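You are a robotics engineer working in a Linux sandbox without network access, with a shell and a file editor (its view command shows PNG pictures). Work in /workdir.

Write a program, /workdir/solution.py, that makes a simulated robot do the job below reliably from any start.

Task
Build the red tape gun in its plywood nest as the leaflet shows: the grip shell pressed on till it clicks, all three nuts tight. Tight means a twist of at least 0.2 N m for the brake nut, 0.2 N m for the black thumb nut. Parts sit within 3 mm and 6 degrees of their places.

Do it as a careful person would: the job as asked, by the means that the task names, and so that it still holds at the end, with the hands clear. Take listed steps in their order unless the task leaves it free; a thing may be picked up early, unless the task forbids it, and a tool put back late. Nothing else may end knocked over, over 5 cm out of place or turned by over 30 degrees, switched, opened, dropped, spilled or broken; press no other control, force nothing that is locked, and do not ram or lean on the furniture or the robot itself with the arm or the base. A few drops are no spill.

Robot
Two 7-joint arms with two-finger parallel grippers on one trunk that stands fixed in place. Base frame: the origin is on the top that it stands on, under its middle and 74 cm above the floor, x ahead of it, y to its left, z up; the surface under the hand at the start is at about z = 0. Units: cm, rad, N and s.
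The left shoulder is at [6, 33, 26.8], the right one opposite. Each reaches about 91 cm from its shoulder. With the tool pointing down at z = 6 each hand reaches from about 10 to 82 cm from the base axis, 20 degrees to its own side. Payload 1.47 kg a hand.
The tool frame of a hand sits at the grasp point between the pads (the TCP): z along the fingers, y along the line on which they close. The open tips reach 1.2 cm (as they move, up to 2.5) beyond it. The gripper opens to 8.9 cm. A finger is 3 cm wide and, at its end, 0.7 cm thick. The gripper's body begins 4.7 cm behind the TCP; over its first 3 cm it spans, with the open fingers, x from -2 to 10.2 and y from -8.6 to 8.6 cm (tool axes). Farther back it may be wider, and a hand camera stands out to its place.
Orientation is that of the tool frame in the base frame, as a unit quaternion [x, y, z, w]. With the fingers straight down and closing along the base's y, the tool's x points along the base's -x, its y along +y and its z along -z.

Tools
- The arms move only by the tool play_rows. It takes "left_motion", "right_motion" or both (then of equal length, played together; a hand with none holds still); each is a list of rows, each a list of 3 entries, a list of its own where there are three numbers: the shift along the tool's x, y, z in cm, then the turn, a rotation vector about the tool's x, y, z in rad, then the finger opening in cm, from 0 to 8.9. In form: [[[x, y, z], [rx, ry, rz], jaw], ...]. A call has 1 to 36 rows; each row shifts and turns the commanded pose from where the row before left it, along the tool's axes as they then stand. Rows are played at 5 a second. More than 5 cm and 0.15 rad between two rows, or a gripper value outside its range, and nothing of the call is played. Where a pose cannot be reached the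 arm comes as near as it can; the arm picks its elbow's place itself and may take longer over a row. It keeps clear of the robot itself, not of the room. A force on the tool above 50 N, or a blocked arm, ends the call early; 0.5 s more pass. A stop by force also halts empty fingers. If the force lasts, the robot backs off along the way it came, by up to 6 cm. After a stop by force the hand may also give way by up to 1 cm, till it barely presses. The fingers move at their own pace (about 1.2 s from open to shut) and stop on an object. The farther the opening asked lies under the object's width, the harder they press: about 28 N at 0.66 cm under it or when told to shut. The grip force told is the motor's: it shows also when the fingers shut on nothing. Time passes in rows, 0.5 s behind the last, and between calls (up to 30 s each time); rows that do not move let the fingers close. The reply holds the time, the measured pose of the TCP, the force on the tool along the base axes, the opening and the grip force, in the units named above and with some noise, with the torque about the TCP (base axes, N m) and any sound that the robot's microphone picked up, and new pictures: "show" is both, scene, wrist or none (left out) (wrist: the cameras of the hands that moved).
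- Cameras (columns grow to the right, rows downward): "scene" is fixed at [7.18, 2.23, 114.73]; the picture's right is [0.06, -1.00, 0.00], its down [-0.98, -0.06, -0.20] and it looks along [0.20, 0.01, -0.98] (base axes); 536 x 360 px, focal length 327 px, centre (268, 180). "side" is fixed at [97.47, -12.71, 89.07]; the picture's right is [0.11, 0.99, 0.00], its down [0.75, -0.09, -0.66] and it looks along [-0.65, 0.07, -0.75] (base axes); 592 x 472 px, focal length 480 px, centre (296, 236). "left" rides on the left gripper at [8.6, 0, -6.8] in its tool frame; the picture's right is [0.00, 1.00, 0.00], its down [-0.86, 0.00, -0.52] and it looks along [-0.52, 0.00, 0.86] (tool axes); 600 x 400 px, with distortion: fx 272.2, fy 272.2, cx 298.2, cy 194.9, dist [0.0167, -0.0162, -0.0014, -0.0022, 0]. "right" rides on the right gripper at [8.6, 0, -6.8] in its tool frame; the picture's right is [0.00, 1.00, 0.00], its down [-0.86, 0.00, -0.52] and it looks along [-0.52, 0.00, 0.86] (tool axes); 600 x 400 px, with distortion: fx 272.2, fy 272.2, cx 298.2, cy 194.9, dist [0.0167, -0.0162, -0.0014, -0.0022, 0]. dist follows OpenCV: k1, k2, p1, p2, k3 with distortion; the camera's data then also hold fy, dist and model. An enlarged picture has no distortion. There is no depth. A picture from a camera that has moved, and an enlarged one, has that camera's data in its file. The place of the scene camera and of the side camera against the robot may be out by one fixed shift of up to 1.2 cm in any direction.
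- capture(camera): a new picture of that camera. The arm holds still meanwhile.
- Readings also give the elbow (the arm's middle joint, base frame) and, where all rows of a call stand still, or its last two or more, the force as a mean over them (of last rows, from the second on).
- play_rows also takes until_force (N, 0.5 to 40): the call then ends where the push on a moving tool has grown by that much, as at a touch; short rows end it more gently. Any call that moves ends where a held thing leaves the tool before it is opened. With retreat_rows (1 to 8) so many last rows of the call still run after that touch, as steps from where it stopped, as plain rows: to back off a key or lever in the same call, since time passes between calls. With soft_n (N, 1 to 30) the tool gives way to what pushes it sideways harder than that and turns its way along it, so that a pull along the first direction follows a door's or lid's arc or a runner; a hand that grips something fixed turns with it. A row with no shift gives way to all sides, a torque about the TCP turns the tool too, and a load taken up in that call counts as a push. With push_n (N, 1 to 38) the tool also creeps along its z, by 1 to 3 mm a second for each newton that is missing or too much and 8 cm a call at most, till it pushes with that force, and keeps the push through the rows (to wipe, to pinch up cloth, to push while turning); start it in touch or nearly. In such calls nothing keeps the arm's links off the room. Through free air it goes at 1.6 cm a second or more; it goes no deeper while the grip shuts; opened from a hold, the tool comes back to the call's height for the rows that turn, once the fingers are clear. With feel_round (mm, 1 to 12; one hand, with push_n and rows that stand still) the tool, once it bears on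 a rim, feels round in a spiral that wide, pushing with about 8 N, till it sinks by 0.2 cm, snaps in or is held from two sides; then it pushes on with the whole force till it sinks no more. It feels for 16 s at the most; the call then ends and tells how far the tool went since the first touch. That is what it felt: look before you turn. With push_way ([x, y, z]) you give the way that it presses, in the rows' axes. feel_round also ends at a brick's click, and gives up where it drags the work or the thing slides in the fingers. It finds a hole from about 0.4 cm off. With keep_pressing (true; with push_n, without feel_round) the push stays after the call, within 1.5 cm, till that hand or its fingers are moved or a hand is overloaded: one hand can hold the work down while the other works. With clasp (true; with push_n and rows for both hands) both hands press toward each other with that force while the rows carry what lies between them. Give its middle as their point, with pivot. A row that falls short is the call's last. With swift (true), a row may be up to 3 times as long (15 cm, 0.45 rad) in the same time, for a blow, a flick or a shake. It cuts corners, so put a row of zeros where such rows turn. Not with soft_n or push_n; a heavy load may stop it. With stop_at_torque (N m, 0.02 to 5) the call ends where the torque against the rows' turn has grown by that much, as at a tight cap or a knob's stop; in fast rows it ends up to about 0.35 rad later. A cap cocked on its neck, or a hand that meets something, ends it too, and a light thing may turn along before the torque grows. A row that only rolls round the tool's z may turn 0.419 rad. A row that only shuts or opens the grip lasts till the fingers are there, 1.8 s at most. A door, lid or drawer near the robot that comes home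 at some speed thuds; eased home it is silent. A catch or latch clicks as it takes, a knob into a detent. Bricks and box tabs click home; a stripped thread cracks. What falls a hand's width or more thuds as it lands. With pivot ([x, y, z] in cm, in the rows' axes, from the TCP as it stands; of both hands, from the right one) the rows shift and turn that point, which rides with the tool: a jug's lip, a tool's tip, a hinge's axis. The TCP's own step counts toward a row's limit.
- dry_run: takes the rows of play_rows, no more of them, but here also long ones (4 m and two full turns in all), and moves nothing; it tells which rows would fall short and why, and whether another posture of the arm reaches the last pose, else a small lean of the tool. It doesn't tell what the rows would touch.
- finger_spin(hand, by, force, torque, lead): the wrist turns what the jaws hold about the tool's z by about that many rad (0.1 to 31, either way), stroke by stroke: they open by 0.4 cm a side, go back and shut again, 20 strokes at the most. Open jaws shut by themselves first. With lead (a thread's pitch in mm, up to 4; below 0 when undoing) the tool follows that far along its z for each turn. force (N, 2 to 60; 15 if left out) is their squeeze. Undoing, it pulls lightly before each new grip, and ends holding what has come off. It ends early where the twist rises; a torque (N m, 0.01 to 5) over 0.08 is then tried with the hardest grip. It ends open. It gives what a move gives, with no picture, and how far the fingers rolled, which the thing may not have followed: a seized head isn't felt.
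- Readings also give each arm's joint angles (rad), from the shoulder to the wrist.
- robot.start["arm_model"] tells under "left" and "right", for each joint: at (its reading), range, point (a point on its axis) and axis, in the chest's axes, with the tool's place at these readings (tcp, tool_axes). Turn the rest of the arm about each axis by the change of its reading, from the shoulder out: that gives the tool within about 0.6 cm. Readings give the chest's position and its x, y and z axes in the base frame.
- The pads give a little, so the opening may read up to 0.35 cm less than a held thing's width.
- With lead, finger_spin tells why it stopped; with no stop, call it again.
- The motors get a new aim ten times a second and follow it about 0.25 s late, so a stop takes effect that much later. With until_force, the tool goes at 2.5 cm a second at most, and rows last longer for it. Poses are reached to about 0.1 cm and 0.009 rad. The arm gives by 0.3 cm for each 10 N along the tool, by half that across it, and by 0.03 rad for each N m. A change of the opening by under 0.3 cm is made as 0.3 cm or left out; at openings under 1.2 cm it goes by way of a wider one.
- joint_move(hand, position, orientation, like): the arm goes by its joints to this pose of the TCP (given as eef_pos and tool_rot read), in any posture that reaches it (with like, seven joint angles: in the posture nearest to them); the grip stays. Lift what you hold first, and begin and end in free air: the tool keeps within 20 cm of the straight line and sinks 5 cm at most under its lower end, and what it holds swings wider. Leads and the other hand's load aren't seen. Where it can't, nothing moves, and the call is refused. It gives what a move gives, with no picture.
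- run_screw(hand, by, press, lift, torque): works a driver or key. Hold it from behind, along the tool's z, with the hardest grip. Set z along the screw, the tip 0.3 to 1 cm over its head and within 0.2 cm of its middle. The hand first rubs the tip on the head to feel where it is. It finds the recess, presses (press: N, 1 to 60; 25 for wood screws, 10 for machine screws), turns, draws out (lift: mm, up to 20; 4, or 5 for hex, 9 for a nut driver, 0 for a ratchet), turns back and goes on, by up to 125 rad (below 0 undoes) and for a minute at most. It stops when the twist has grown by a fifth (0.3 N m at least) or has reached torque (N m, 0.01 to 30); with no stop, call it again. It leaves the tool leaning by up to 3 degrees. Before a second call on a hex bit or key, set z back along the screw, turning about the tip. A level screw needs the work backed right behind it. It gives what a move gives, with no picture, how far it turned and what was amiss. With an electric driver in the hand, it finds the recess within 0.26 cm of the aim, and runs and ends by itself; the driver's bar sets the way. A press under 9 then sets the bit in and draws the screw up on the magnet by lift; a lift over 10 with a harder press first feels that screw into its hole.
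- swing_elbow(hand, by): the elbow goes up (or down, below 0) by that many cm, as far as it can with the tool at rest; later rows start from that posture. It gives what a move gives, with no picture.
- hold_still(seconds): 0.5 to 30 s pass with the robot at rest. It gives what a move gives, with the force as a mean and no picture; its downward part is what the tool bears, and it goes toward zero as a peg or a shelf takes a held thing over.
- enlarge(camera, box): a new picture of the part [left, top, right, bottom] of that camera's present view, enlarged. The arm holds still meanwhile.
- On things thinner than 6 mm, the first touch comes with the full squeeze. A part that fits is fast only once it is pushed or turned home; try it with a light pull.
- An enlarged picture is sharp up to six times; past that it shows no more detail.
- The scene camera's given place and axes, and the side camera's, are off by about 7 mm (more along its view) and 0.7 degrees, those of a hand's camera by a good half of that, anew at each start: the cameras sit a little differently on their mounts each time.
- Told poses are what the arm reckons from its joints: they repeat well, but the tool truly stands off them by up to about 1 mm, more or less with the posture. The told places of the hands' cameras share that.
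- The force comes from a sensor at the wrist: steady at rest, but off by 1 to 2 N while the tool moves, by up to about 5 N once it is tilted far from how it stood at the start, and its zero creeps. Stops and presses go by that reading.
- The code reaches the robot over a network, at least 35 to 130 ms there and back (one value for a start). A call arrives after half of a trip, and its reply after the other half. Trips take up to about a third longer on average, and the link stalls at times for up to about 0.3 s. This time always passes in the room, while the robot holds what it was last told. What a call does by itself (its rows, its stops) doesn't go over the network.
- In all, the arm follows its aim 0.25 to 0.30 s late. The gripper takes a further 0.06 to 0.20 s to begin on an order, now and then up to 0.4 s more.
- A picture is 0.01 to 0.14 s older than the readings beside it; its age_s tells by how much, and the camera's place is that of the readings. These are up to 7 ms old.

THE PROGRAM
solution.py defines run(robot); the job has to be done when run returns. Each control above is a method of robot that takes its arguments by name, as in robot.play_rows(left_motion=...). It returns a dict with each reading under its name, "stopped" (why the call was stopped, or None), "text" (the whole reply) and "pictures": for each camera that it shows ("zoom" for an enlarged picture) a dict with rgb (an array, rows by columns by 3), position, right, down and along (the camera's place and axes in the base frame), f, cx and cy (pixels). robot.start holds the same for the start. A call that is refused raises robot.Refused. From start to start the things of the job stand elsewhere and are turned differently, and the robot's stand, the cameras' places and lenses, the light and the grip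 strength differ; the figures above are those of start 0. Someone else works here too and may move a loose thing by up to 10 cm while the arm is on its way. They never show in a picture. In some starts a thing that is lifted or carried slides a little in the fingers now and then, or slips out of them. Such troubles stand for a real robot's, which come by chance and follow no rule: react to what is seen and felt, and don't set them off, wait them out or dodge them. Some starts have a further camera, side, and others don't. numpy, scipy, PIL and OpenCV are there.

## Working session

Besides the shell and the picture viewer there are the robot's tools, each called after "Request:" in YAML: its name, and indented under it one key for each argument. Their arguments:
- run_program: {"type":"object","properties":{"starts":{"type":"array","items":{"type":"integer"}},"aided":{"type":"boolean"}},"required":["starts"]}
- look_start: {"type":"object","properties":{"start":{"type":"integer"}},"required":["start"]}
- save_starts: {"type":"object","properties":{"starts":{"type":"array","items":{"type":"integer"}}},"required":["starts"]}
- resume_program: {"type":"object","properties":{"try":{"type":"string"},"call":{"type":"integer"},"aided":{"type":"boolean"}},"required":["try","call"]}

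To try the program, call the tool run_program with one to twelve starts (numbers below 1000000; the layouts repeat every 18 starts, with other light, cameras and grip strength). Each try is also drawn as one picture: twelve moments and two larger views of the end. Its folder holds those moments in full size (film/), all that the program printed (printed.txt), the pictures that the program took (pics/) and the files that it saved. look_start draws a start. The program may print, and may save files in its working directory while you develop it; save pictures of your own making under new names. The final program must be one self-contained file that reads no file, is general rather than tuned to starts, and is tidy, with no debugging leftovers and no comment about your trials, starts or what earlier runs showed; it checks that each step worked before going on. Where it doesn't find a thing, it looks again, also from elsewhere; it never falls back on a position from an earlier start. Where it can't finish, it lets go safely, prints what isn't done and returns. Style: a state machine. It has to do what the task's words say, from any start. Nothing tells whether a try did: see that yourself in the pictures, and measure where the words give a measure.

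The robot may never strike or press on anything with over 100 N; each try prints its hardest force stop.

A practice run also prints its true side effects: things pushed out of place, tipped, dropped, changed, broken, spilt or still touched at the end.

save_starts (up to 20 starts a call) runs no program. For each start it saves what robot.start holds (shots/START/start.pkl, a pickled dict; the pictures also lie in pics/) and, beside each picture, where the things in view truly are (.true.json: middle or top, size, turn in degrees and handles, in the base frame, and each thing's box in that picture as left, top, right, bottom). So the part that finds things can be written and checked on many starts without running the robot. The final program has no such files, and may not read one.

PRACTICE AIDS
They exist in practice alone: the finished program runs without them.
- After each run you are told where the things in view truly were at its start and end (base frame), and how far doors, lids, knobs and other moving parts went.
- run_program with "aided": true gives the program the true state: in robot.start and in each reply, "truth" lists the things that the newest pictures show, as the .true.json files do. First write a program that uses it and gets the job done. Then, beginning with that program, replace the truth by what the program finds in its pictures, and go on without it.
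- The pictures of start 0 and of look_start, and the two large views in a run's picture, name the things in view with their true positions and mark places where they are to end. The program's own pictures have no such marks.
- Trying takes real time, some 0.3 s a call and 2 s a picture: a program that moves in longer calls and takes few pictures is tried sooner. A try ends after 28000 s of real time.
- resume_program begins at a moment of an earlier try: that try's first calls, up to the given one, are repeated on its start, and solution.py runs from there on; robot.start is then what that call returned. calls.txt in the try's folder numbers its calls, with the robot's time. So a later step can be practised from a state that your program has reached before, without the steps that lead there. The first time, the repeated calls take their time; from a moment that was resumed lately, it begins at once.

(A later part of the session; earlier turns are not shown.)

View /workdir/runs/033_start53/film.png

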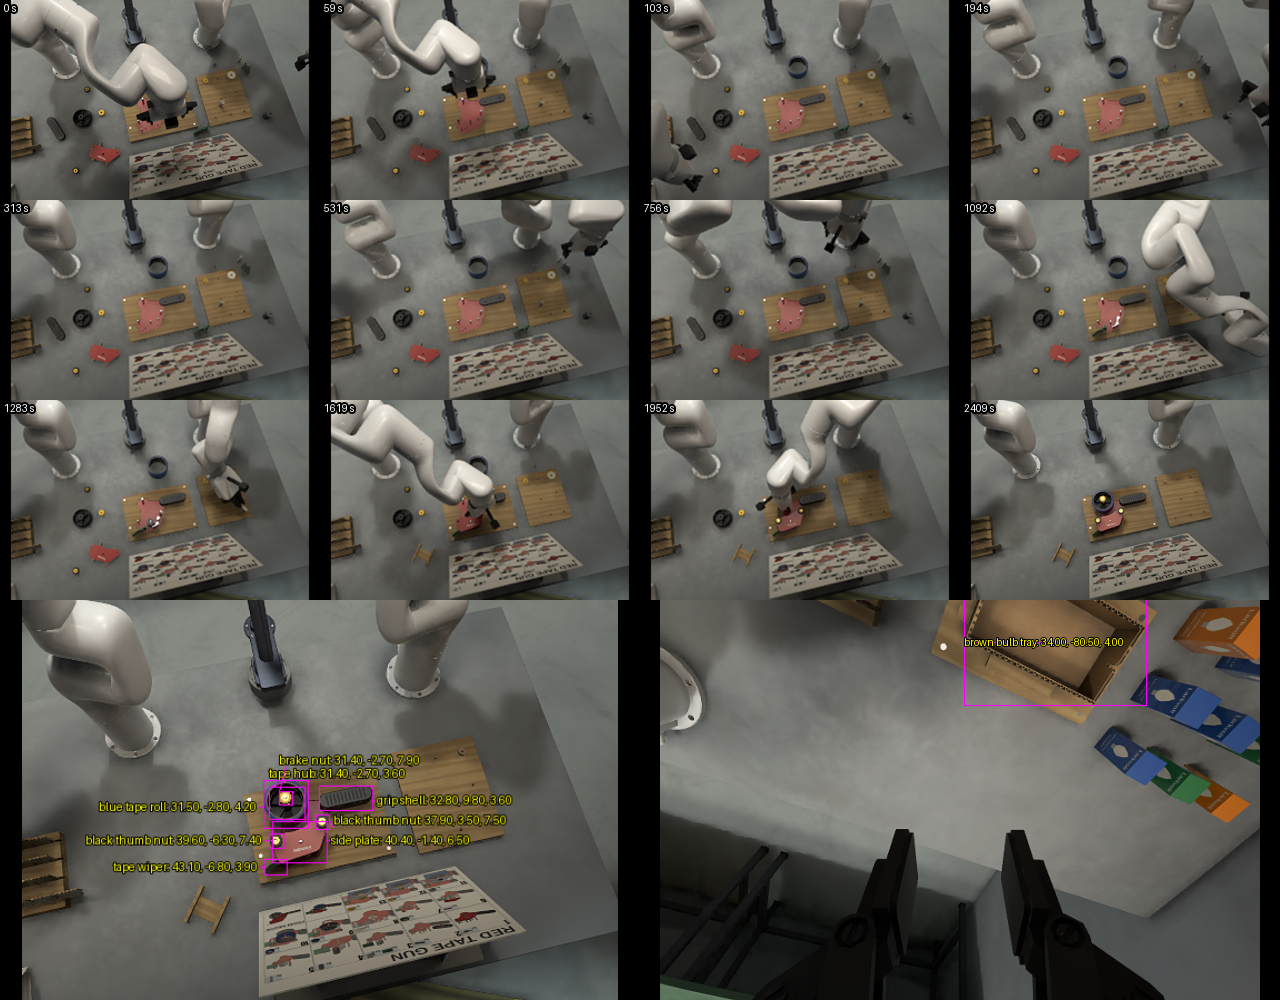

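```bash
cd /workdir; for s in 53 40; do echo == $s; grep -B7 -A5 -E "FEEL moved .* -[2-9]\.[0-9]+ ?\] in" runs/033_start$s/out.txt | cut -c1-190; done
```

```text
== 53
   fit brake pad v228 s=0.61 d=[-0.02 -0.01  0.04] r=[-0.012 -0.006  0.   ]
[875 t=1935.9 cpu=359] lower brake pad
   mv l to z=4.74 err=[-0.03 -0.03  4.18] rot=[ 0.    -0.002  0.002] F=[1.  0.  2.4] w=3.61 TOUCH
   mv l to z=9.22 err=[-0.01  0.02  0.02] rot=[0. 0. 0.] F=[ 1.1 -0.2  1.1] w=3.61 
   mv l to z=4.74 err=[-0.01 -0.03  4.19] rot=[0. 0. 0.] F=[0.9 0.  2.2] w=3.61 TOUCH
   mv l to z=9.23 err=[0.03 0.01 0.01] rot=[0. 0. 0.] F=[ 1.1 -0.1  1.1] w=3.61 
   mv l to z=4.74 err=[ 0.01 -0.    4.17] rot=[0. 0. 0.] F=[1.  0.  2.2] w=3.61 TOUCH
   FEEL moved [ 0.07 -0.02 -4.47] in tool axes [ 0.02 -0.03  4.47] stopped in row 2 (left hand): it sank and bears again, or is held from two sides; the commanded pose is now th
   mv l to z=4.74 err=[ 0.    0.   -0.02] rot=[0. 0. 0.] F=[ 1.3 -0.2  1.2] w=3.61 
[882 t=1952.6 cpu=359] let_go brake pad
[884 t=1955.9 cpu=359] inspect brake pad
   fit brake pad v229 s=0.72 d=[ 0.13 -0.09  0.01] r=[0.004] all: 0.72@0.0 0.36@0.2 0.30@0.5 0.12@1.2 0.11@1.7 0.08@6.3
[890 t=1961.8 cpu=359] next_part brake pad
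--
   fit frame v233 s=0.71 d=[-0.08  0.05  0.  ] r=[-0.001  0.     0.007]
   fit tape hub v235 s=0.39 d=[0.02 0.01 0.01] r=[ 0.001 -0.004  0.   ]
   fit tape hub v235 s=0.45 d=[-0.01  0.02  0.07] r=[-0.004  0.017  0.   ]
   fit frame v235 s=0.71 d=[-0.01 -0.03  0.  ] r=[-0.001  0.001 -0.   ]
   fit frame v235 s=0.71 d=[-0.01 -0.03  0.  ] r=[-0.001  0.001 -0.   ]
[910 t=1989.0 cpu=361] engage tape hub
   mv r to z=13.95 err=[-0.3   0.    0.77] rot=[-0.006  0.002  0.002] F=[ 1.9  0.5 -2.5] w=2.2 TOUCH
   FEEL moved [ 0.23  0.02 -7.29] in tool axes [0.19 0.17 7.29] 
   fit tape hub v237 s=0.38 d=[-0.05  0.02  0.05] r=[-0.002  0.004 -0.   ]
   fit tape hub v237 s=0.31 d=[-0.    0.02 -0.02] r=[-0.007  0.053  0.   ]
[913 t=2001.1 cpu=361] lower tape hub
   mv r to z=7.29 err=[ 0.02 -0.02  0.02] rot=[ 0.001  0.003 -0.   ] F=[ 1.7  0.4 -2.3] w=2.2 
[914 t=2002.3 cpu=361] let_go tape hub
--
   fit frame v263 s=0.57 d=[ 0.12 -0.09 -0.  ] r=[ 0.     0.001 -0.004]
   fit brass washer v265 s=0.69 d=[-0.01  0.02  0.  ] r=[-0.    -0.003 -0.   ]
   fit brass washer v265 s=0.69 d=[-0.01  0.02 -0.  ] r=[-0.    -0.002  0.   ]
   fit frame v265 s=0.50 d=[-0.05  0.05  0.  ] r=[0.    0.001 0.002]
   fit frame v265 s=0.52 d=[-0.06  0.06  0.01] r=[-0.     0.001  0.003]
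[1019 t=2147.4 cpu=371] engage brass washer
   mv r to z=10.53 err=[0.01 0.03 0.55] rot=[ 0.004  0.002 -0.001] F=[ 1.7  0.1 -2.6] w=2.2 TOUCH
   FEEL moved [ 0.18  0.12 -2.13] in tool axes [0.2  0.1  2.13] stopped in row 2 (right hand): it sank and bears again, or is held from two sides; the commanded pose is now t
   fit brass washer v267 s=0.63 d=[-0.03  0.02 -0.  ] r=[ 0.001 -0.011  0.   ]
   fit brass washer v267 s=0.63 d=[-0.01  0.02 -0.02] r=[ 0.003 -0.011  0.   ]
[1022 t=2158.1 cpu=371] lower brass washer
   mv r to z=9.03 err=[0.   0.01 0.  ] rot=[0. 0. 0.] F=[ 2.   0.1 -2.6] w=2.2 
[1023 t=2159.3 cpu=371] let_go brass washer
== 40
   fit frame v116 s=0.55 d=[ 0.03 -0.01 -0.02] r=[-0.002  0.     0.001]
   fit spacer sleeve v118 s=0.45 d=[-0.03 -0.04  0.  ] r=[-0.003  0.004 -0.   ]
   fit spacer sleeve v118 s=0.46 d=[-0.01 -0.04 -0.02] r=[-0.005  0.002 -0.   ]
   fit frame v118 s=0.56 d=[ 0.01  0.03 -0.02] r=[-0.002  0.     0.001]
   fit frame v118 s=0.56 d=[ 0.02  0.03 -0.02] r=[-0.002  0.     0.001]
[420 t=909.8 cpu=357] engage spacer sleeve
   mv l to z=12.95 err=[ 0.08 -0.04  0.61] rot=[-0.002 -0.001  0.001] F=[ 0.2 -0.2  1.1] w=1.28 TOUCH
   FEEL moved [-0.24  0.17 -6.67] in tool axes [-0.24 -0.17  6.67] 
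   fit spacer sleeve v120 s=0.29 d=[ 0.   -0.    0.01] r=[ 0.002  0.007 -0.   ]
   fit spacer sleeve v120 s=0.27 d=[ 0.31 -0.   -0.05] r=[ 0.004  0.192 -0.001]
[423 t=921.4 cpu=357] lower spacer sleeve
   mv l to z=6.96 err=[ 0.03  0.01 -0.07] rot=[ 0.002  0.008 -0.002] F=[ 0.5 -0.9  3.5] w=1.28 
[424 t=922.7 cpu=357] let_go spacer sleeve
```

```bash
cd /workdir; cat dev/src/40_arm.py
```

```text
# ---------------------------------------------------------------- the arms

OPEN = 8.9
CAMERA_MOUNT = shift(8.66, 0.0, -6.77) @ turn(y=-0.5436) @ turn(z=math.pi / 2)
ROWS_PER_CALL = 36
WIND_OFFSET = 0.25
SHOULDER_HEIGHT, UPPER_ARM, FOREARM, WRIST_OFFSET, WRIST_SPAN = 26.8, 29.8, 35.1, 7.6, 24.5
FOREARM_CRANK, LEAST_BEND = 0.22, 0.25


class Trouble(Exception):
    """Something did not go as planned; the text says what."""


def fingertip(opening):
    """How far the tips reach beyond the TCP."""
    return float(np.interp(opening, (0.0, 2.6, 3.6, 5.0, 7.0, OPEN), (2.5, 2.52, 2.46, 2.31, 1.89, 1.23)))


@functools.lru_cache(maxsize=None)
def gripper(opening, with_camera=True):
    """The gripper at this opening, in the tool's axes."""
    tip, half, shape = fingertip(opening), opening / 2, Shape()
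    finger = ((1.5, 0.0, 0.7, 4.0, 0.0), (0.9, 0.7, 1.25, 4.0, 0.85), (1.5, 0.1, 1.5, 5.2, 3.8),
              (1.1, 0.5, 4.15, 10.0, 5.2))
    for side, (wide, inner, outer, back, front) in itertools.product((-1, 1), finger):
        outline = rectangle(-wide, wide, *sorted((side * (half + inner), side * (half + outer))))
        shape.block(outline, tip - back, tip - front)
    shape.block(rectangle(-2.4, 2.4, -5.0, 5.0), -8.0, -4.4)
    if with_camera:
        shape.block(rectangle(2.0, 11.5, -2.3, 2.3), -12.0, -5.6).block(rectangle(-5.6, 4.0, -5.0, 5.0), -17.0, -7.8)
    return Kind("gripper", shape)


def pointing_down(position, toward):
    """The tool pose with the fingers straight down and the camera on the side of the heading toward."""
    return shift(*position) @ turn(z=toward) @ turn(x=math.pi)


def backed_off(tool, by):
    """The tool's pose drawn up as steeply as the pads can slide off what lies between them."""
    return shift(*(by * unit(UP - tool[2, 1] * tool[:3, 1]))) @ tool


class Arm:
    """One arm with its gripper and its camera."""

    def __init__(self, robot, hand):
        self.robot, self.hand = robot, hand
        self.side = 1 if hand == "left" else -1
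        self.shoulder = np.array([6.0, 33.0 * self.side])
        self.lens = robot.start["pictures"][hand]
        self.mount = CAMERA_MOUNT
        self.calibrated = False
        self.jaw = OPEN
        self.load, self.hold = None, None
        self.heard, self.ways_back = "", []
        self.read(robot.start)

    def read(self, reply):
        rotation = Rotation.from_quat(reply[f"{self.hand}_tool_rot"]).as_matrix()
        self.tool = self.aim = pose(rotation, reply[f"{self.hand}_eef_pos"])
        self.heard += str(reply.get("heard", ""))
        self.width = reply[f"{self.hand}_gripper_width"]
        self.force = np.array(reply[f"{self.hand}_force"])
        *_, roll, bend, self.wrist_joint = reply[f"{self.hand}_joint angles"]
        self.is_flipped = abs(roll) > math.pi / 2 and bend < 0.0
        self.wind_offset = WIND_OFFSET + math.pi * self.is_flipped
        self.elbow_height = reply[f"{self.hand}_elbow"][2]
        if self.load:
            self.load.where = self.tool @ self.hold
        return reply

    @property
    def down(self):
        """The way down in the tool's axes."""
        return (-self.tool[2, :3]).tolist()

    def polar(self, tool):
        """A pose as radius and bearing from the shoulder, height, and the angle of the last joint."""
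        x, y = tool[:2, 3] - self.shoulder
        bearing = math.atan2(y, x)
        wind = wrap(self.side * (heading(tool) - bearing) + self.wind_offset)
        return np.array([math.hypot(x, y), bearing, tool[2, 3], wind])

    def discomfort(self, tool):
        """How far a pose has the wrist from where it suits the arm: 0 there, and 1 at about the limit of its reach."""
        wrist = place(tool, (0.0, 0.0, -WRIST_SPAN))
        span = np.linalg.norm(wrist - (*self.shoulder, SHOULDER_HEIGHT))
        from_other = np.linalg.norm(wrist[:2] - self.shoulder * [1, -1])
        return max(0.0, (25.0 - span) / 5.0, (span - 64.0) / 7.0, (22.0 - from_other) / 3.5)

    def bend(self, tool):
        """About the angle of the sixth joint: where that goes through zero, the wrist may flip over."""
        wrist = place(tool, (0.0, 0.0, -WRIST_SPAN)) - (*self.shoulder, SHOULDER_HEIGHT)
        slope = math.atan2(tool[2, 2], tool[:2, 2] @ unit(wrist[:2]))
        out, up = np.linalg.norm(wrist[:2]) + WRIST_OFFSET * math.sin(slope), wrist[2] - WRIST_OFFSET * math.cos(slope)
        span = max(FOREARM - UPPER_ARM, math.hypot(out, up))
        cosine = (FOREARM ** 2 + span ** 2 - UPPER_ARM ** 2) / (2 * FOREARM * span)
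        return math.atan2(up, out) - math.acos(min(1.0, cosine)) - FOREARM_CRANK - slope

    def eased(self, tool):
        """The pose with only as much of its tilt as leaves the wrist bent."""
        tools = [blend(tool, pointing_down(tool[:3, 3], heading(tool)), share) for share in np.linspace(0, 1, 6)]
        return next((tool for tool in tools if self.bend(tool) > LEAST_BEND), tools[-1])

    def arc(self, target, height, inside=None):
        """Waypoints up to height, round the shoulder (by way of the radius inside) and down to target."""
        start, end = self.polar(self.tool), self.polar(target)
        start[3] = self.wrist_joint + wrap(start[3] - self.wrist_joint)
        start[2], end[2] = max(start[2], height), max(end[2], height)
        tilts = [turn(z=-heading(tool)) @ pose(tool[:3, :3]) for tool in (self.tool, target)]
        count = math.ceil(max(1.0, abs(end[1] - start[1]) / 0.3, abs(end[3] - start[3]) / 0.8, 5 * bool(inside)))
        waypoints = []
        for share in np.linspace(0, 1, count + 1):
            radius, bearing, z, wind = start + share * (end - start)
            if inside and 0 < share < 1:
                radius = inside
            position = self.shoulder + radius * np.array([math.cos(bearing), math.sin(bearing)])
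            yaw = bearing + self.side * (wind - self.wind_offset)
            waypoints.append(shift(*position, z) @ turn(z=yaw) @ blend(*tilts, share))
        return [waypoints[0], *map(self.eased, waypoints), waypoints[-1], target]

    def rows(self, poses):
        return [[place(inverse(a), b[:3, 3]).tolist(), rotation_between(a, b).tolist(), self.jaw]
                for a, b in zip([self.aim] + poses, poses)]

    def reaches(self, waypoints):
        """Whether a dry run, in rows as fine as one call takes, gets through the waypoints."""
        paths = (in_steps([self.aim] + waypoints, 4.5 * scale, 0.14 * scale) for scale in (1.0, 1.5, 2.2, 3.3, 5.0))
        poses = next((path for path in paths if len(path) <= ROWS_PER_CALL), waypoints)
        try:
            reply = self.robot.dry_run(**{f"{self.hand}_motion": self.rows(poses)})
        except self.robot.Refused:
            return False
        return not any("fall short" in key for key in reply)

    def play(self, poses, **options):
        """One row to each pose; gives why the call ended early, if it did.

        Rows are relative to the arm's aim, which is not told. It is kept here, and drawn toward the measured
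        pose while nothing pushes the hand off it.
        """
        rows = {f"{self.hand}_motion": self.rows(poses)}
        reply = self.read(self.robot.play_rows(**rows, show="none", **options))
        stopped = reply["stopped"] or next((f"{key}: {reply[key]}" for key in reply if "out of reach" in key), None)
        if not stopped and np.linalg.norm(self.force) > 3.0:
            self.aim = poses[-1]
        elif not stopped and distance(self.tool, poses[-1]) < 0.2:
            self.aim = blend(poses[-1], self.tool, 0.3)
        return stopped

    def follow(self, waypoints, step=4.0, **options):
        """Move through the waypoints by at most step a row; gives why the move ended early, if it did."""
        poses = in_steps([self.aim] + waypoints, step, 0.14)
        poses += poses[-1:]
        for first in range(0, len(poses), ROWS_PER_CALL):
            stopped = self.play(poses[first:first + ROWS_PER_CALL], **options)
            if stopped:
                return stopped
        return None

    def move(self, waypoints, step=4.0):
        """Follow waypoints on which nothing is expected to be in the way."""
        stopped = self.follow(waypoints, step)
        if stopped:
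            raise Trouble(f"the {self.hand} arm was stopped on its way: {stopped}")

    def feel_for_hole(self, width):
        """Press the held part down lightly and feel round, width (mm) wide, till it sinks."""
        self.play([self.aim] * 2, push_n=5.0, feel_round=width, push_way=self.down)
        self.aim = self.tool

    def draw(self, move):
        """Make a move on the level while the tips press down lightly."""
        self.follow([move @ self.tool], step=0.4, push_n=4.0, push_way=self.down, until_force=15.0)
        self.aim = self.tool

    def raised(self, height):
        """The tool's pose drawn up; with a load straight up, which does not pull on a pin."""
        return shift(z=height) @ self.tool if self.load else backed_off(self.tool, height)

    def rise(self, height):
        self.move([self.raised(height)], step=1.5)

    def raise_elbow(self):
        if self.elbow_height < 54.0:
            self.read(self.robot.swing_elbow(hand=self.hand, by=56.0 - self.elbow_height))

    def unflip(self, tool):
        """Go to a pose in free air by the joints, which sets the wrist right."""
        _, bearing, _, _ = self.polar(tool)
        like = [-self.side * bearing, -0.15, 0.0, 1.8, 0.0, 1.5, wrap(self.side * (heading(tool) - bearing))]
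        orientation = Rotation.from_matrix(tool[:3, :3]).as_quat().tolist()
        self.read(self.robot.joint_move(hand=self.hand, position=tool[:3, 3].tolist(), orientation=orientation,
                                        like=like))

    def set_jaw(self, opening):
        self.jaw = float(np.clip(opening, 0.0, OPEN))
        self.play([self.aim] * 2)

    def picture(self, points):
        """An enlarged picture that takes in the points."""
        local = place(inverse(self.tool @ self.mount), points)
        pixels = [self.lens["cx"], self.lens["cy"]] + self.lens["f"] * local[:, :2] / np.maximum(local[:, 2:], 1.0)
        size = np.array(self.lens["rgb"].shape[1::-1], float)
        low, high = np.clip(pixels.min(0), 0, size), np.clip(pixels.max(0), 0, size)
        half = size / 2 * np.clip(((high - low) / size).max(), 1 / 6, 0.999)
        middle = np.clip((low + high) / 2, half, size - half)
        box = np.r_[middle - half, middle + half]
        return self.robot.enlarge(camera=self.hand, box=box.tolist())["pictures"]["zoom"]
```

```bash
cd /workdir; cat dev/src/10_geom.py dev/src/20_frame.py dev/src/25_parts.py
```

```text
import contextlib
import functools
import itertools
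import math
from dataclasses import dataclass

import cv2
import numpy as np
from scipy.optimize import least_squares
from scipy.spatial.transform import Rotation

UP = np.array([0.0, 0.0, 1.0])
FULL_TURN = 2 * math.pi


# ---------------------------------------------------------------- poses (4 x 4 matrices, cm)

def pose(rotation=None, position=(0.0, 0.0, 0.0)):
    result = np.eye(4)
    if rotation is not None:
        result[:3, :3] = rotation
    result[:3, 3] = position
    return result


def shift(x=0.0, y=0.0, z=0.0):
    return pose(None, (x, y, z))


def turn(x=0.0, y=0.0, z=0.0):
    return pose(cv2.Rodrigues(np.array([x, y, z], float))[0])


def twist(values):
    """The pose of three shifts and a rotation vector."""
    return shift(*values[:3]) @ turn(*values[3:6])


def inverse(a):
    return pose(a[:3, :3].T, -a[:3, :3].T @ a[:3, 3])


def place(a, points):
    return np.asarray(points, float) @ a[:3, :3].T + a[:3, 3]


def rotation_between(a, b):
    """The rotation vector from pose a to pose b, in a's axes."""
    return Rotation.from_matrix(a[:3, :3].T @ b[:3, :3]).as_rotvec()


def angle_between(a, b):
    return float(np.linalg.norm(rotation_between(a, b)))


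def distance(a, b):
    return float(np.linalg.norm(a[:3, 3] - b[:3, 3]))


def blend(a, b, share):
    turned = a @ turn(*(share * rotation_between(a, b)))
    return pose(turned[:3, :3], (1 - share) * a[:3, 3] + share * b[:3, 3])


def in_steps(waypoints, step, swing):
    """The poses after the first waypoint, at most step and swing apart."""
    poses = []
    for a, b in zip(waypoints, waypoints[1:]):
        count = math.ceil(max(distance(a, b) / step, angle_between(a, b) / swing) - 1e-6)
        poses += [blend(a, b, (index + 1) / count) for index in range(count)]
    return poses or waypoints[-1:]


def heading(a):
    return math.atan2(a[1, 0], a[0, 0])


def wrap(angle):
    return (angle + math.pi) % FULL_TURN - math.pi


def lean(a):
    """How far a pose's z is off the vertical."""
    return math.acos(min(1.0, max(-1.0, a[2, 2])))


def unit(vectors):
    vectors = np.asarray(vectors, float)
    return vectors / np.maximum(np.linalg.norm(vectors, axis=-1, keepdims=True), 1e-9)


def ring(centre, radius, count=16):
    angles = np.arange(count) * FULL_TURN / count
    return np.asarray(centre, float) + radius * np.c_[np.cos(angles), np.sin(angles)]


def rectangle(x0, x1, y0, y1):
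    return np.array([[x0, y0], [x1, y0], [x1, y1], [x0, y1]], float)


def stadium(half_span, radius, count=7):
    """The outline round two circles at y = +-half_span."""
    angles = np.linspace(0, math.pi, count)
    end = np.c_[radius * np.cos(angles), half_span + radius * np.sin(angles)]
    return np.vstack([end, -end])


def strip(a, b, width):
    """The outline of a wall from a to b."""
    a, b = np.asarray(a, float), np.asarray(b, float)
    side = unit([a[1] - b[1], b[0] - a[0]]) * width / 2
    return np.array([a - side, b - side, b + side, a + side])


def at_height(outline, z):
    return np.c_[outline, np.full(len(outline), z)]


# ---------------------------------------------------------------- shapes

class Shape:
    """A rigid thing: edges that a camera can see, and convex blocks that hide and collide."""

    def __init__(self, spacing=0.25):
        self.spacing, self.normal = spacing, np.zeros(3)
        self.points = np.zeros((0, 3))
        self.tangents = np.zeros((0, 3))
        self.normals = np.zeros((0, 3))
        self.red = np.zeros(0, bool)
        self.rods = np.zeros((0, 7))
        self.planes = np.zeros((0, 1, 4))
        self.hulls = []
        self.corners = np.zeros((0, 3))
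        self.skin = np.zeros((0, 3))

    def _add_edge(self, points, tangents):
        self.points = np.vstack([self.points, points])
        self.tangents = np.vstack([self.tangents, unit(tangents)])
        self.normals = np.vstack([self.normals, np.tile(self.normal, (len(points), 1))])
        self.red = np.r_[self.red, np.zeros(len(points), bool)]
        return self

    def mark_red(self):
        """The edges so far run anticlockwise round a red face."""
        self.red[:] = True
        return self

    def on_face(self, normal, spacing):
        """The edges from here on are marks on a face, which do not show at a glancing angle."""
        self.normal, self.spacing = normal, spacing
        return self

    def _steps(self, length, least=1):
        count = max(least, round(length / self.spacing))
        return (np.arange(count) + 0.5) / count

    def line(self, a, b):
        a, b = np.asarray(a, float), np.asarray(b, float)
        steps = self._steps(np.linalg.norm(b - a))[:, None]
        return self._add_edge(a + steps * (b - a), np.tile(b - a, (len(steps), 1)))

    def path(self, outline, z, closed=True):
        corners = at_height(outline, z)
        for a, b in list(zip(corners, np.roll(corners, -1, 0)))[:None if closed else -1]:
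            self.line(a, b)
        return self

    def circle(self, centre, radius, z, start=0.0, sweep=FULL_TURN):
        angles = start + sweep * self._steps(radius * sweep, round(2 * sweep))
        outward = np.c_[np.cos(angles), np.sin(angles)]
        return self._add_edge(at_height(np.asarray(centre) + radius * outward, z),
                              at_height(outward[:, ::-1] * [-1, 1], 0.0))

    def _add_rod(self, core, radius):
        """The two sides of something round about the edges of core; their places depend on the viewer."""
        rows = [[*point, *along, side * radius] for point, along in zip(core.points, core.tangents) for side in (-1, 1)]
        self.rods = np.vstack([self.rods, rows])
        return self

    def rod(self, centre, radius, z0, z1):
        return self._add_rod(Shape(1.5 * self.spacing).line((*centre, z0), (*centre, z1)), radius)

    def rounded_rim(self, outline, z, radius):
        return self._add_rod(Shape(self.spacing).path(outline, z), radius)

    def block(self, outline, z0, z1):
        """An upright convex prism; the outline runs anticlockwise."""
        outline = np.asarray(outline, float)
        normals = unit((np.roll(outline, -1, 0) - outline)[:, ::-1] * [1, -1])
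        sides = np.c_[normals, np.zeros(len(outline)), -(normals * outline).sum(1)]
        planes = np.vstack([sides, [0, 0, 1, -z1], [0, 0, -1, z0]])
        faces = max(len(planes), self.planes.shape[1])
        self.planes = np.array([np.resize(block, (faces, 4)) for block in (*self.planes, planes)])
        bottom, top = at_height(outline, z0), at_height(outline, z1)
        self.hulls.append(np.vstack([bottom, top]))
        self.corners = np.vstack(self.hulls)
        for a, b in (*zip(top, bottom), *zip(top, np.roll(top, 1, 0))):
            count = math.ceil(np.linalg.norm(b - a) / max(0.8, 2 * self.spacing))
            self.skin = np.vstack([self.skin, np.linspace(a, b, count, endpoint=False)])
        return self

    def cylinder(self, centre, radius, z0, z1):
        self.circle(centre, radius, z0).circle(centre, radius, z1).rod(centre, radius, z0, z1)
        return self.block(ring(centre, radius), z0, z1)

    def inside(self):
        """Some points spread through the blocks."""
        points = np.random.default_rng(0).uniform(self.corners.min(0), self.corners.max(0), (3000, 3))
        return points[self.gap(points) < -0.02][:80]

    def edges(self, eye):
        """Edge points, tangents and red marks for a viewer at eye, hidden ones included."""
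        axis, along, radius = np.hsplit(self.rods, [3, 6])
        toward = eye - axis - along * ((eye - axis) * along).sum(1, keepdims=True)
        sine = np.clip(radius / np.maximum(np.linalg.norm(toward, axis=1, keepdims=True), 1e-6), -1, 1)
        toward = unit(toward)
        sides = axis + radius * (sine * toward + np.sqrt(1 - sine ** 2) * np.cross(along, toward))
        facing = (unit(eye - self.points) * self.normals).sum(1) >= 0.3 * np.abs(self.normals).sum(1)
        return (np.vstack([self.points[facing], sides]), np.vstack([self.tangents[facing], along]),
                np.r_[self.red[facing], np.zeros(len(sides), bool)])

    def hides(self, points, eye, margin=-0.015):
        """Which points lie behind one of the blocks, grown by margin, as seen from eye."""
        normals, offsets = self.planes[..., :3], self.planes[..., 3:] - margin
        near = normals @ points.T + offsets
        change = near - (normals @ eye)[..., None] - offsets
        share = near / np.where(np.abs(change) < 1e-9, 1e-9, change)
        enter = np.where(change > -1e-9, share, 0.0).max(1)
        leave = np.where(change > -1e-9, 1.0, share).min(1)
        return (np.maximum(enter, 0.0) < np.minimum(leave, 1.0)).any(0)

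    def gap(self, points):
        """For each point, no more than its distance from the blocks; negative inside."""
        return (self.planes[..., :3] @ points.T + self.planes[..., 3:]).max(1).min(0)


# ---------------------------------------------------------------- the frame and its nest
# The frame's axes: the origin is on the table under the spindle, y runs along the grip, z is up.

FRAME_TOP = 1.2
NEST_TOP = 1.4
NEST_OUTLINE = rectangle(-4.97, 14.78, -8.88, 20.25)
GRIP_MIDDLE, GRIP_TOP, STUD_SPAN = (1.2, 12.5), 2.6, 3.3
SPINDLE, SPINDLE_TOP = (0.0, 0.0), 9.0
POSTS, POST_TOP = ((6.4, 6.2), (8.2, -3.6)), 7.9
ROLLER_PIN, ROLLER_PIN_TOP = (9.2, 1.2), 7.0
GUIDE_PINS, WIPER_PINS, THIN_PIN_TOP = ((8.4, 4.6), (10.6, 3.8)), ((10.8, -1.4), (11.4, -3.0)), 5.2
FRAME_OUTLINE = np.array([
    [2.09, -1.62], [6.33, -2.4], [6.86, -2.72], [7.22, -4.11], [7.64, -4.55], [8.26, -4.7], [11.69, -4.06],
    [12.26, -3.68], [12.51, -3.08], [11.7, 3.85], [11.52, 4.35], [11.01, 4.82], [7.46, 6.85], [6.81, 7.31],
    [3.02, 8.26]])


def frame_shape():
    shape = Shape(0.2)
    shape.path(FRAME_OUTLINE, FRAME_TOP, closed=False).line((-0.07, 7.09, FRAME_TOP), (-0.8, 2.53, FRAME_TOP))
    shape.circle(SPINDLE, 2.57, FRAME_TOP, 1.95, 3.55).mark_red()
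    for a, b in zip(FRAME_OUTLINE[:-1], FRAME_OUTLINE[1:]):
        beside = 0.3 * unit([b[1] - a[1], a[0] - b[0]])
        shape.block(strip(a + beside, b + beside, 0.36), 1.0, NEST_TOP)
    shape.path(stadium(4.13, 1.57, 13) + GRIP_MIDDLE, GRIP_TOP)
    shape.block(stadium(4.1, 1.6) + GRIP_MIDDLE, FRAME_TOP, GRIP_TOP)
    for along in (-STUD_SPAN, STUD_SPAN):
        stud = np.add(GRIP_MIDDLE, (0, along))
        shape.circle(stud, 0.29, 3.48).block(ring(stud, 0.35, 8), GRIP_TOP, 3.4)
    pins = [(SPINDLE, 0.4, SPINDLE_TOP), (ROLLER_PIN, 0.3, ROLLER_PIN_TOP)]
    pins += [(post, 0.3, POST_TOP) for post in POSTS]
    pins += [(pin, 0.2, THIN_PIN_TOP) for pin in GUIDE_PINS + WIPER_PINS]
    for centre, radius, top in pins:
        shape.circle(centre, radius - 0.1, top).rod(centre, radius, FRAME_TOP + 0.2, top - 0.3)
        shape.block(ring(centre, radius, 8), FRAME_TOP, top - 0.1)
    return shape


def nest_shape():
    shape = Shape(0.5).path(NEST_OUTLINE, NEST_TOP - 0.02)
    for screw in ((9.0, -7.59), (-3.68, -7.59), (-3.68, 18.94)):
        shape.circle(screw, 0.39, NEST_TOP + 0.07)
    for x0, x1, y0, y1 in ((4.0, 14.78, 9.0, 20.25), (-4.97, -3.4, -8.88, 20.25), (-4.97, 14.78, -8.88, -5.4)):
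        shape.block(rectangle(x0, x1, y0, y1), 0.0, NEST_TOP - 0.04)
    return shape.block(NEST_OUTLINE, 0.0, FRAME_TOP - 0.1)


# ---------------------------------------------------------------- the parts
# A part's origin is the middle of its (first) hole on its underside; z is up when it is fitted.

UPRIGHT, ON_SIDE, UPSIDE_DOWN = pose(), turn(x=math.pi / 2), turn(x=math.pi)
THIN = 0.5


@dataclass(eq=False)
class Grip:
    """A way to pinch a part: the tool's axes at the point between the pads, and how far the tips go past it.

    The pads bear on the stretch bearing of the z of these axes, at places stagger apart along x, and may sit
    up to slack off. play is how much wider the fingers come. A grip that is not exact only serves to move the part.
    It is of no use while its z points more steeply up than the sine most_upward.
    """
    axes: np.ndarray
    width: float
    depth: float
    bearing: tuple
    stagger: float = 0.0
    slack: float = 1.0
    play: float = 1.2
    exact: bool = True
    most_upward: float = 2.0


@dataclass
class Colour:
    """Bounds of the hue, the saturation, the brightness, and the share of a thing that has this colour.

    A faint colour is hard to judge in a view with little of the grey table in it.
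    """
    hue: tuple = (-9.0, 9.0)
    saturation: tuple = (-1.0, 9.0)
    brightness: tuple = (-9.0, 9.0)
    share: tuple = (0.4, 1.0)
    is_faint: bool = False

    def likeness(self, view):
        result = 1.0
        for tint, (low, high) in zip(view.tints, (self.hue, self.saturation, self.brightness)):
            result = result * np.clip(0.5 + np.minimum(tint - low, high - tint) / 0.15, 0.0, 1.0)
        return result


RED = Colour((-0.8, -0.25), (0.3, 9.0))
GREEN = Colour((0.8, 2.4), (0.18, 9.0))
BLUE = Colour((2.8, 3.9), (0.15, 9.0), share=(0.1, 1.0))
YELLOW = Colour((0.2, 0.55), (0.75, 9.0), share=(0.62, 1.0))
BRASS_CORE = Colour((0.2, 0.55), (0.7, 9.0), share=(0.04, 0.6))
WOOD = Colour((-0.05, 0.3), (0.33, 0.75))
CREAM = Colour((-0.15, 0.45), (0.05, 0.33), share=(0.3, 1.0), is_faint=True)
ANY_COLOUR = Colour()
BLACK = Colour(saturation=(-1.0, 0.3), brightness=(-9.0, -0.2))


@dataclass(eq=False)
class Kind:
    """A kind of thing.

    It looks the same after a turn by period about its z (0: after any turn), and upside down if two_way.
    perch is the height of the rest it is supplied on.
    clarity is the score that a right fit in a close view usually gets.
    cores are the middles of those of its pieces that look the same after half a turn.
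    """
    name: str
    shape: Shape
    colour: Colour = None
    period: float = FULL_TURN
    grips: tuple = ()
    two_way: bool = False
    perch: float = 0.0
    clarity: float = 0.6
    cores: tuple = ()

    def __post_init__(self):
        low, high = self.shape.corners.min(0), self.shape.corners.max(0)
        self.middle = (low + high) / 2
        self.radius = float(np.linalg.norm(self.shape.corners - self.middle, axis=1).max())

    def turned_over(self, where):
        """The poses after half a turn about each of its axes, through its middle or one of its cores."""
        return [where @ shift(*pivot) @ turn(*(math.pi * axis)) @ inverse(shift(*pivot))
                for pivot in (self.middle, *self.cores) for axis in np.eye(3)]

    def resting(self, attitude=UPRIGHT, floor=0.0):
        """The pose in this attitude with the middle over the origin and the foot on the floor."""
        where = pose(attitude[:3, :3]) @ shift(*-self.middle)
        return shift(z=floor - place(where, self.shape.corners)[:, 2].min()) @ where


@dataclass(eq=False)
class Thing:
    kind: Kind
    where: np.ndarray

    @property
    def centre(self):
        return place(self.where, self.kind.middle)

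    @property
    def corners(self):
        return place(self.where, self.kind.shape.corners)


def grip_on(spot, across, width, heights, **more):
    """A grip from above; heights are the two ends of the side that it bears on, and where the tips go."""
    low, high, tips = heights
    across, middle = unit([*across, 0.0]), (max(low, tips) + high) / 2
    axes = pose(np.c_[np.cross(UP, across), across, -UP], (*spot, middle))
    return Grip(axes, width, middle - tips, (middle - high, middle - low), **more)


def grips_round(width, heights, offset=0.0, **more):
    """Grips from every side of a round part, offset from its axis where they take its wall."""
    return tuple(grip_on(offset * way, way, width, heights, **more) for way in ring((0, 0), 1.0, 24))


def grips_across(spot, way, width, heights, **more):
    return tuple(grip_on(spot, side * np.array(way), width, heights, **more) for side in (1, -1))


def grips_by_ends(radius, height, spot=(0.0, 0.0)):
    """Grips on the top and the underside of a part that lies on its side."""
    return tuple(Grip(shift(*spot, height / 2) @ side, height, radius, (-radius, radius), exact=False)
                 for side in (ON_SIDE, inverse(ON_SIDE)))


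def tube_kind(name, colour, radius, hole, height, grips, **more):
    shape = Shape(min(0.2, radius / 4)).cylinder((0, 0), radius, 0.0, height)
    shape.circle((0, 0), hole, height).circle((0, 0), hole, 0.0)
    if height > THIN:
        grips += grips_by_ends(radius, height)
    return Kind(name, shape, colour, 0.0, grips, two_way=True, **more)


def nut_kind(name, colour, hole):
    outward = ring((0, 0), 1.0, 72)
    lobes = 0.07 * np.cos(np.arange(72) * FULL_TURN / 6)[:, None] * outward
    shape = Shape(0.12).path(1.19 * outward + lobes, 1.5).path(1.25 * outward + lobes, 0.34)
    shape.block(ring((0, 0), 1.17), 0.34, 1.48).block(ring((0, 0), 0.75, 8), 0.0, 0.34)
    shape.circle((0, 0), 0.75, 1.5).circle((0, 0), hole, 1.5)
    shape.circle((0, 0), 0.75, 0.0).circle((0, 0), hole, 0.0)
    grips = grips_round(2.58, (0.34, 1.5, 0.25)) + grips_by_ends(0.75, 1.5)
    return Kind(name, shape, colour, FULL_TURN / 12, grips)


def blade_kind(name, colour, span, bend, tip):
    """Two tubes, span apart and joined by a web, with a bent tail on the second."""
    height, shape = 5.0, Shape(0.15)
    for centre in ((0, 0), (span, 0)):
        shape.cylinder(centre, 0.55, 0.0, height).circle(centre, 0.25, height).circle(centre, 0.25, 0.0)
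    root = np.array([span, 0]) + 0.53 * unit(np.subtract(bend, (span, 0)))
    for wall in (strip((0.53, 0), (span - 0.53, 0), 0.25), strip(root, bend, 0.17), strip(bend, tip, 0.17)):
        shape.block(wall, 0.0, height)
        for z in (0.0, height):
            shape.path(wall[:2], z, closed=False).path(wall[2:], z, closed=False)
    shape.rod(tip, 0.085, 0.0, height)
    grips = grips_across((span / 2, 0), (0, 1), 1.1, (0.0, height, 3.0), slack=1.35 - span / 2)
    for angle, heights in itertools.product(np.arange(-3, 4) * 0.2, ((0.0, height, 2.2), (0.0, 3.6, 0.6))):
        ways = turn(z=angle)[:2, :2]
        along, aside = tip @ ways
        if abs(aside) < 1.3:
            grips += grips_across(ways @ ((along - 0.47) / 2, aside / 2), ways[:, 0], along + 0.63, heights,
                                  stagger=aside, exact=False)
    grips += grips_by_ends(0.55, height, (span / 2, 0))
    return Kind(name, shape, colour, FULL_TURN, grips, cores=((span / 2, 0.0, height / 2),))


def shell_kind():
    rim, foot, body, crown = (stadium(4.125, *more)[::-1, ::-1] for more in ((1.3, 13), (1.7, 13), (1.66,), (1.3,)))
    shape = Shape(0.25).rounded_rim(rim, 1.4, 0.4).path(foot, 0.0).block(body, 0.03, 1.4).block(crown, 1.4, 1.76)
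    shape.on_face(-UP, 0.06).circle((STUD_SPAN, 0), 0.4, 0.0).circle((-STUD_SPAN, 0), 0.4, 0.0).on_face(UP, 0.6)
    for rib, side in itertools.product(np.arange(-5, 6) * 0.8, (-0.125, 0.125)):
        shape.line((rib + side, -0.9, 1.8), (rib + side, 0.9, 1.8))
    grips = ()
    for spot in ((0.0, 0.0), (2.0, 0.0), (-2.0, 0.0), (3.7, 0.0), (-3.7, 0.0)):
        grips += grips_across(spot, (0, 1), 3.4, (0.0, 1.6, 0.4), exact=abs(spot[0]) < 3.0)
        grips += grips_by_ends(1.5, 1.75, spot)
    return Kind("grip shell", shape, BLACK, math.pi, grips, clarity=0.42)


def plate_kind():
    outline = np.array([
        [-3.01, 6.06], [-3.37, 5.92], [-3.68, 5.64], [-3.85, 5.28], [-3.87, 4.76], [-3.45, 2.45], [-2.92, 1.43],
        [-2.52, 0.12], [-2.4, -1.31], [-2.52, -2.5], [-2.11, -4.8], [-1.95, -5.34], [-1.55, -5.74], [-1.2, -5.87],
        [-0.79, -5.88], [2.39, -5.28], [2.69, -5.17], [3.01, -4.94], [3.26, -4.59], [3.32, -3.97], [2.56, 2.55],
        [2.38, 3.12], [1.91, 3.59], [-2.47, 6.04], [-2.68, 6.08]])
    shape = Shape(0.2).path(outline, 0.3)
    for hole, radius in ((POSTS[0], 0.36), (POSTS[1], 0.36), (ROLLER_PIN, 0.39)):
        shape.circle(np.subtract(hole, ROLLER_PIN), radius, 0.3)
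    shape.block(outline[[0, 3, 5, 6, 20, 22]], 0.0, 0.28).block(outline[[6, 8, 11, 14, 17, 19, 20]], 0.0, 0.28)
    grips = grips_across((0.2, -0.3), (0.993, 0.116), 5.4, (0.0, 0.3, -0.35), slack=0.0)
    grips += grips_across((0.275, -2.17), (0.993, 0.116), 5.6, (0.0, 0.3, -0.35), exact=False)
    return Kind("side plate", shape, RED, FULL_TURN, grips, perch=1.2)


def hub_kind():
    shape = Shape(0.25).circle((0, 0), 4.3, 0.15).block(ring((0, 0), 4.3), 0.0, 0.13)
    shape.cylinder((0, 0), 3.66, 0.15, 2.95).circle((0, 0), 3.52, 2.95)
    shape.circle((0, 0), 1.1, 4.0).circle((0, 0), 0.45, 4.0).rod((0, 0), 1.1, 3.0, 4.0)
    shape.block(ring((0, 0), 1.1), 2.95, 4.0)
    shape.circle((0, 0), 0.45, 0.0)
    grips = grips_round(2.2, (3.0, 4.0, 3.15), slack=0.0) + grips_round(7.32, (0.15, 2.95, 1.6), slack=0.0)
    grips += tuple(Grip(turn(z=spin), 8.6, 1.5, (0.0, 0.15), exact=False, most_upward=0.5)
                   for spin in np.arange(24) * FULL_TURN / 24)
    return Kind("tape hub", shape, BLACK, 0.0, grips, clarity=0.42)


def roll_kind():
    height, outer, inner = 4.8, ring((0, 0), 4.6), ring((0, 0), 3.87)
    shape = Shape(0.3).rod((0, 0), 4.6, 0.0, height)
    for radius in (4.6, 4.01, 3.8):
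        shape.circle((0, 0), radius, height).circle((0, 0), radius, 0.0)
    for index in range(len(outer)):
        shape.block([inner[index - 1], outer[index - 1], outer[index], inner[index]], 0.0, height)
    grips = grips_round(1.11, (0.0, height, 3.3), offset=4.05, slack=0.0) + grips_by_ends(4.6, height)
    return Kind("tape roll", shape, BLUE, 0.0, grips, two_way=True)


def board_kind():
    shape = Shape(0.4).path(BOARD_OUTLINE, BOARD_TOP).block(BOARD_OUTLINE, 0.0, BOARD_TOP - 0.02)
    for peg in ((8.7, 6.5), (8.7, 0.5), (8.7, -5.95), (-0.3, 6.0), (1.2, -1.45), (-8.3, 0.1)):
        shape.block(ring(peg, 0.22, 6), BOARD_TOP, 2.4)
    for pedestal, radius, rim in (((-8.3, 6.0), 1.2, 1.8), ((-8.3, -5.75), 0.8, 1.1)):
        shape.block(ring(pedestal, radius, 8), BOARD_TOP, 1.75).circle(pedestal, rim, 2.2)
    return Kind("peg board", shape, WOOD, math.pi)


def plate_rest_kind():
    shape = Shape(0.4).block(rectangle(-0.4, 0.4, -2.55, 2.55), 0.0, 1.15)
    for bar in (rectangle(-3.9, 3.9, 2.55, 3.3), rectangle(-3.9, 3.9, -3.3, -2.55)):
        shape.block(bar, 0.0, 1.15)
    return Kind("plate rest", shape)


def leaflet_kind():
    """The leaflet on its stand; its own y is up and its z runs along its foot."""
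    foot, top, half = (0.0, 0.1), (13.9, 26.3), 21.0
    corners = [(*foot, -half), (*foot, half), (*top, half), (*top, -half)]
    shape = Shape(0.8).block([(0.05, 0.0), (19.3, 0.0), (14.0, 26.3)], -half, half)
    for a, b in zip(corners, corners[1:] + corners[:1]):
        shape.line(a, b)
    return Kind("leaflet", shape)


def next_bench_kind():
    """The space to keep out of on the right of this job's area, from the frame's middle: the next job stands there."""
    shape = Shape(1.0).block(rectangle(-14.0, 6.0, -100.0, -SIDEWAYS - 1.0), 0.0, 8.5)
    return Kind("next bench", shape.block(rectangle(12.0, 34.0, -100.0, -SIDEWAYS - 9.0), 0.0, 27.0))


SIDEWAYS = 49.0
BOARD_OUTLINE, BOARD_TOP = rectangle(-11.75, 11.75, -9.5, 9.5), 1.0
SHELL = shell_kind()
WIPER = blade_kind("tape wiper", GREEN, 1.709, (3.73, -0.24), (6.17, 0.04))
GUIDE = blade_kind("tape guide", ANY_COLOUR, 2.341, (3.39, -0.76), (3.91, -1.73))
ROLLER = tube_kind("rubber roller", ANY_COLOUR, 1.4, 0.35, 5.0, grips_round(2.8, (0.0, 5.0, 3.0), play=1.0))
SLEEVES = [tube_kind("spacer sleeve", CREAM, 0.65, 0.35, 5.2, grips_round(1.3, (0.0, 5.2, 3.2))) for _ in POSTS]
PLATE = plate_kind()
THUMB_NUTS = [nut_kind("black thumb nut", BRASS_CORE, 0.33) for _ in POSTS]
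PAD = tube_kind("brake pad", CREAM, 1.8, 0.45, 0.4, grips_round(3.6, (0.0, 0.4, -0.2)), perch=1.8)
HUB = hub_kind()
ROLL = roll_kind()
SPRING = tube_kind("brake spring", ANY_COLOUR, 0.68, 0.52, 1.2, grips_round(1.36, (0.0, 1.2, 0.2)), clarity=0.55)
WASHER = tube_kind("brass washer", YELLOW, 1.1, 0.45, 0.4, grips_round(2.2, (0.0, 0.4, -0.2)), perch=1.8)
BRAKE_NUT = nut_kind("brake nut", YELLOW, 0.43)
FRAME = Kind("frame", frame_shape(), RED)
NEST = Kind("nest", nest_shape())
BOARD = board_kind()
PLATE_REST = plate_rest_kind()
LEAFLET = leaflet_kind()
NEXT_BENCH = next_bench_kind()
```

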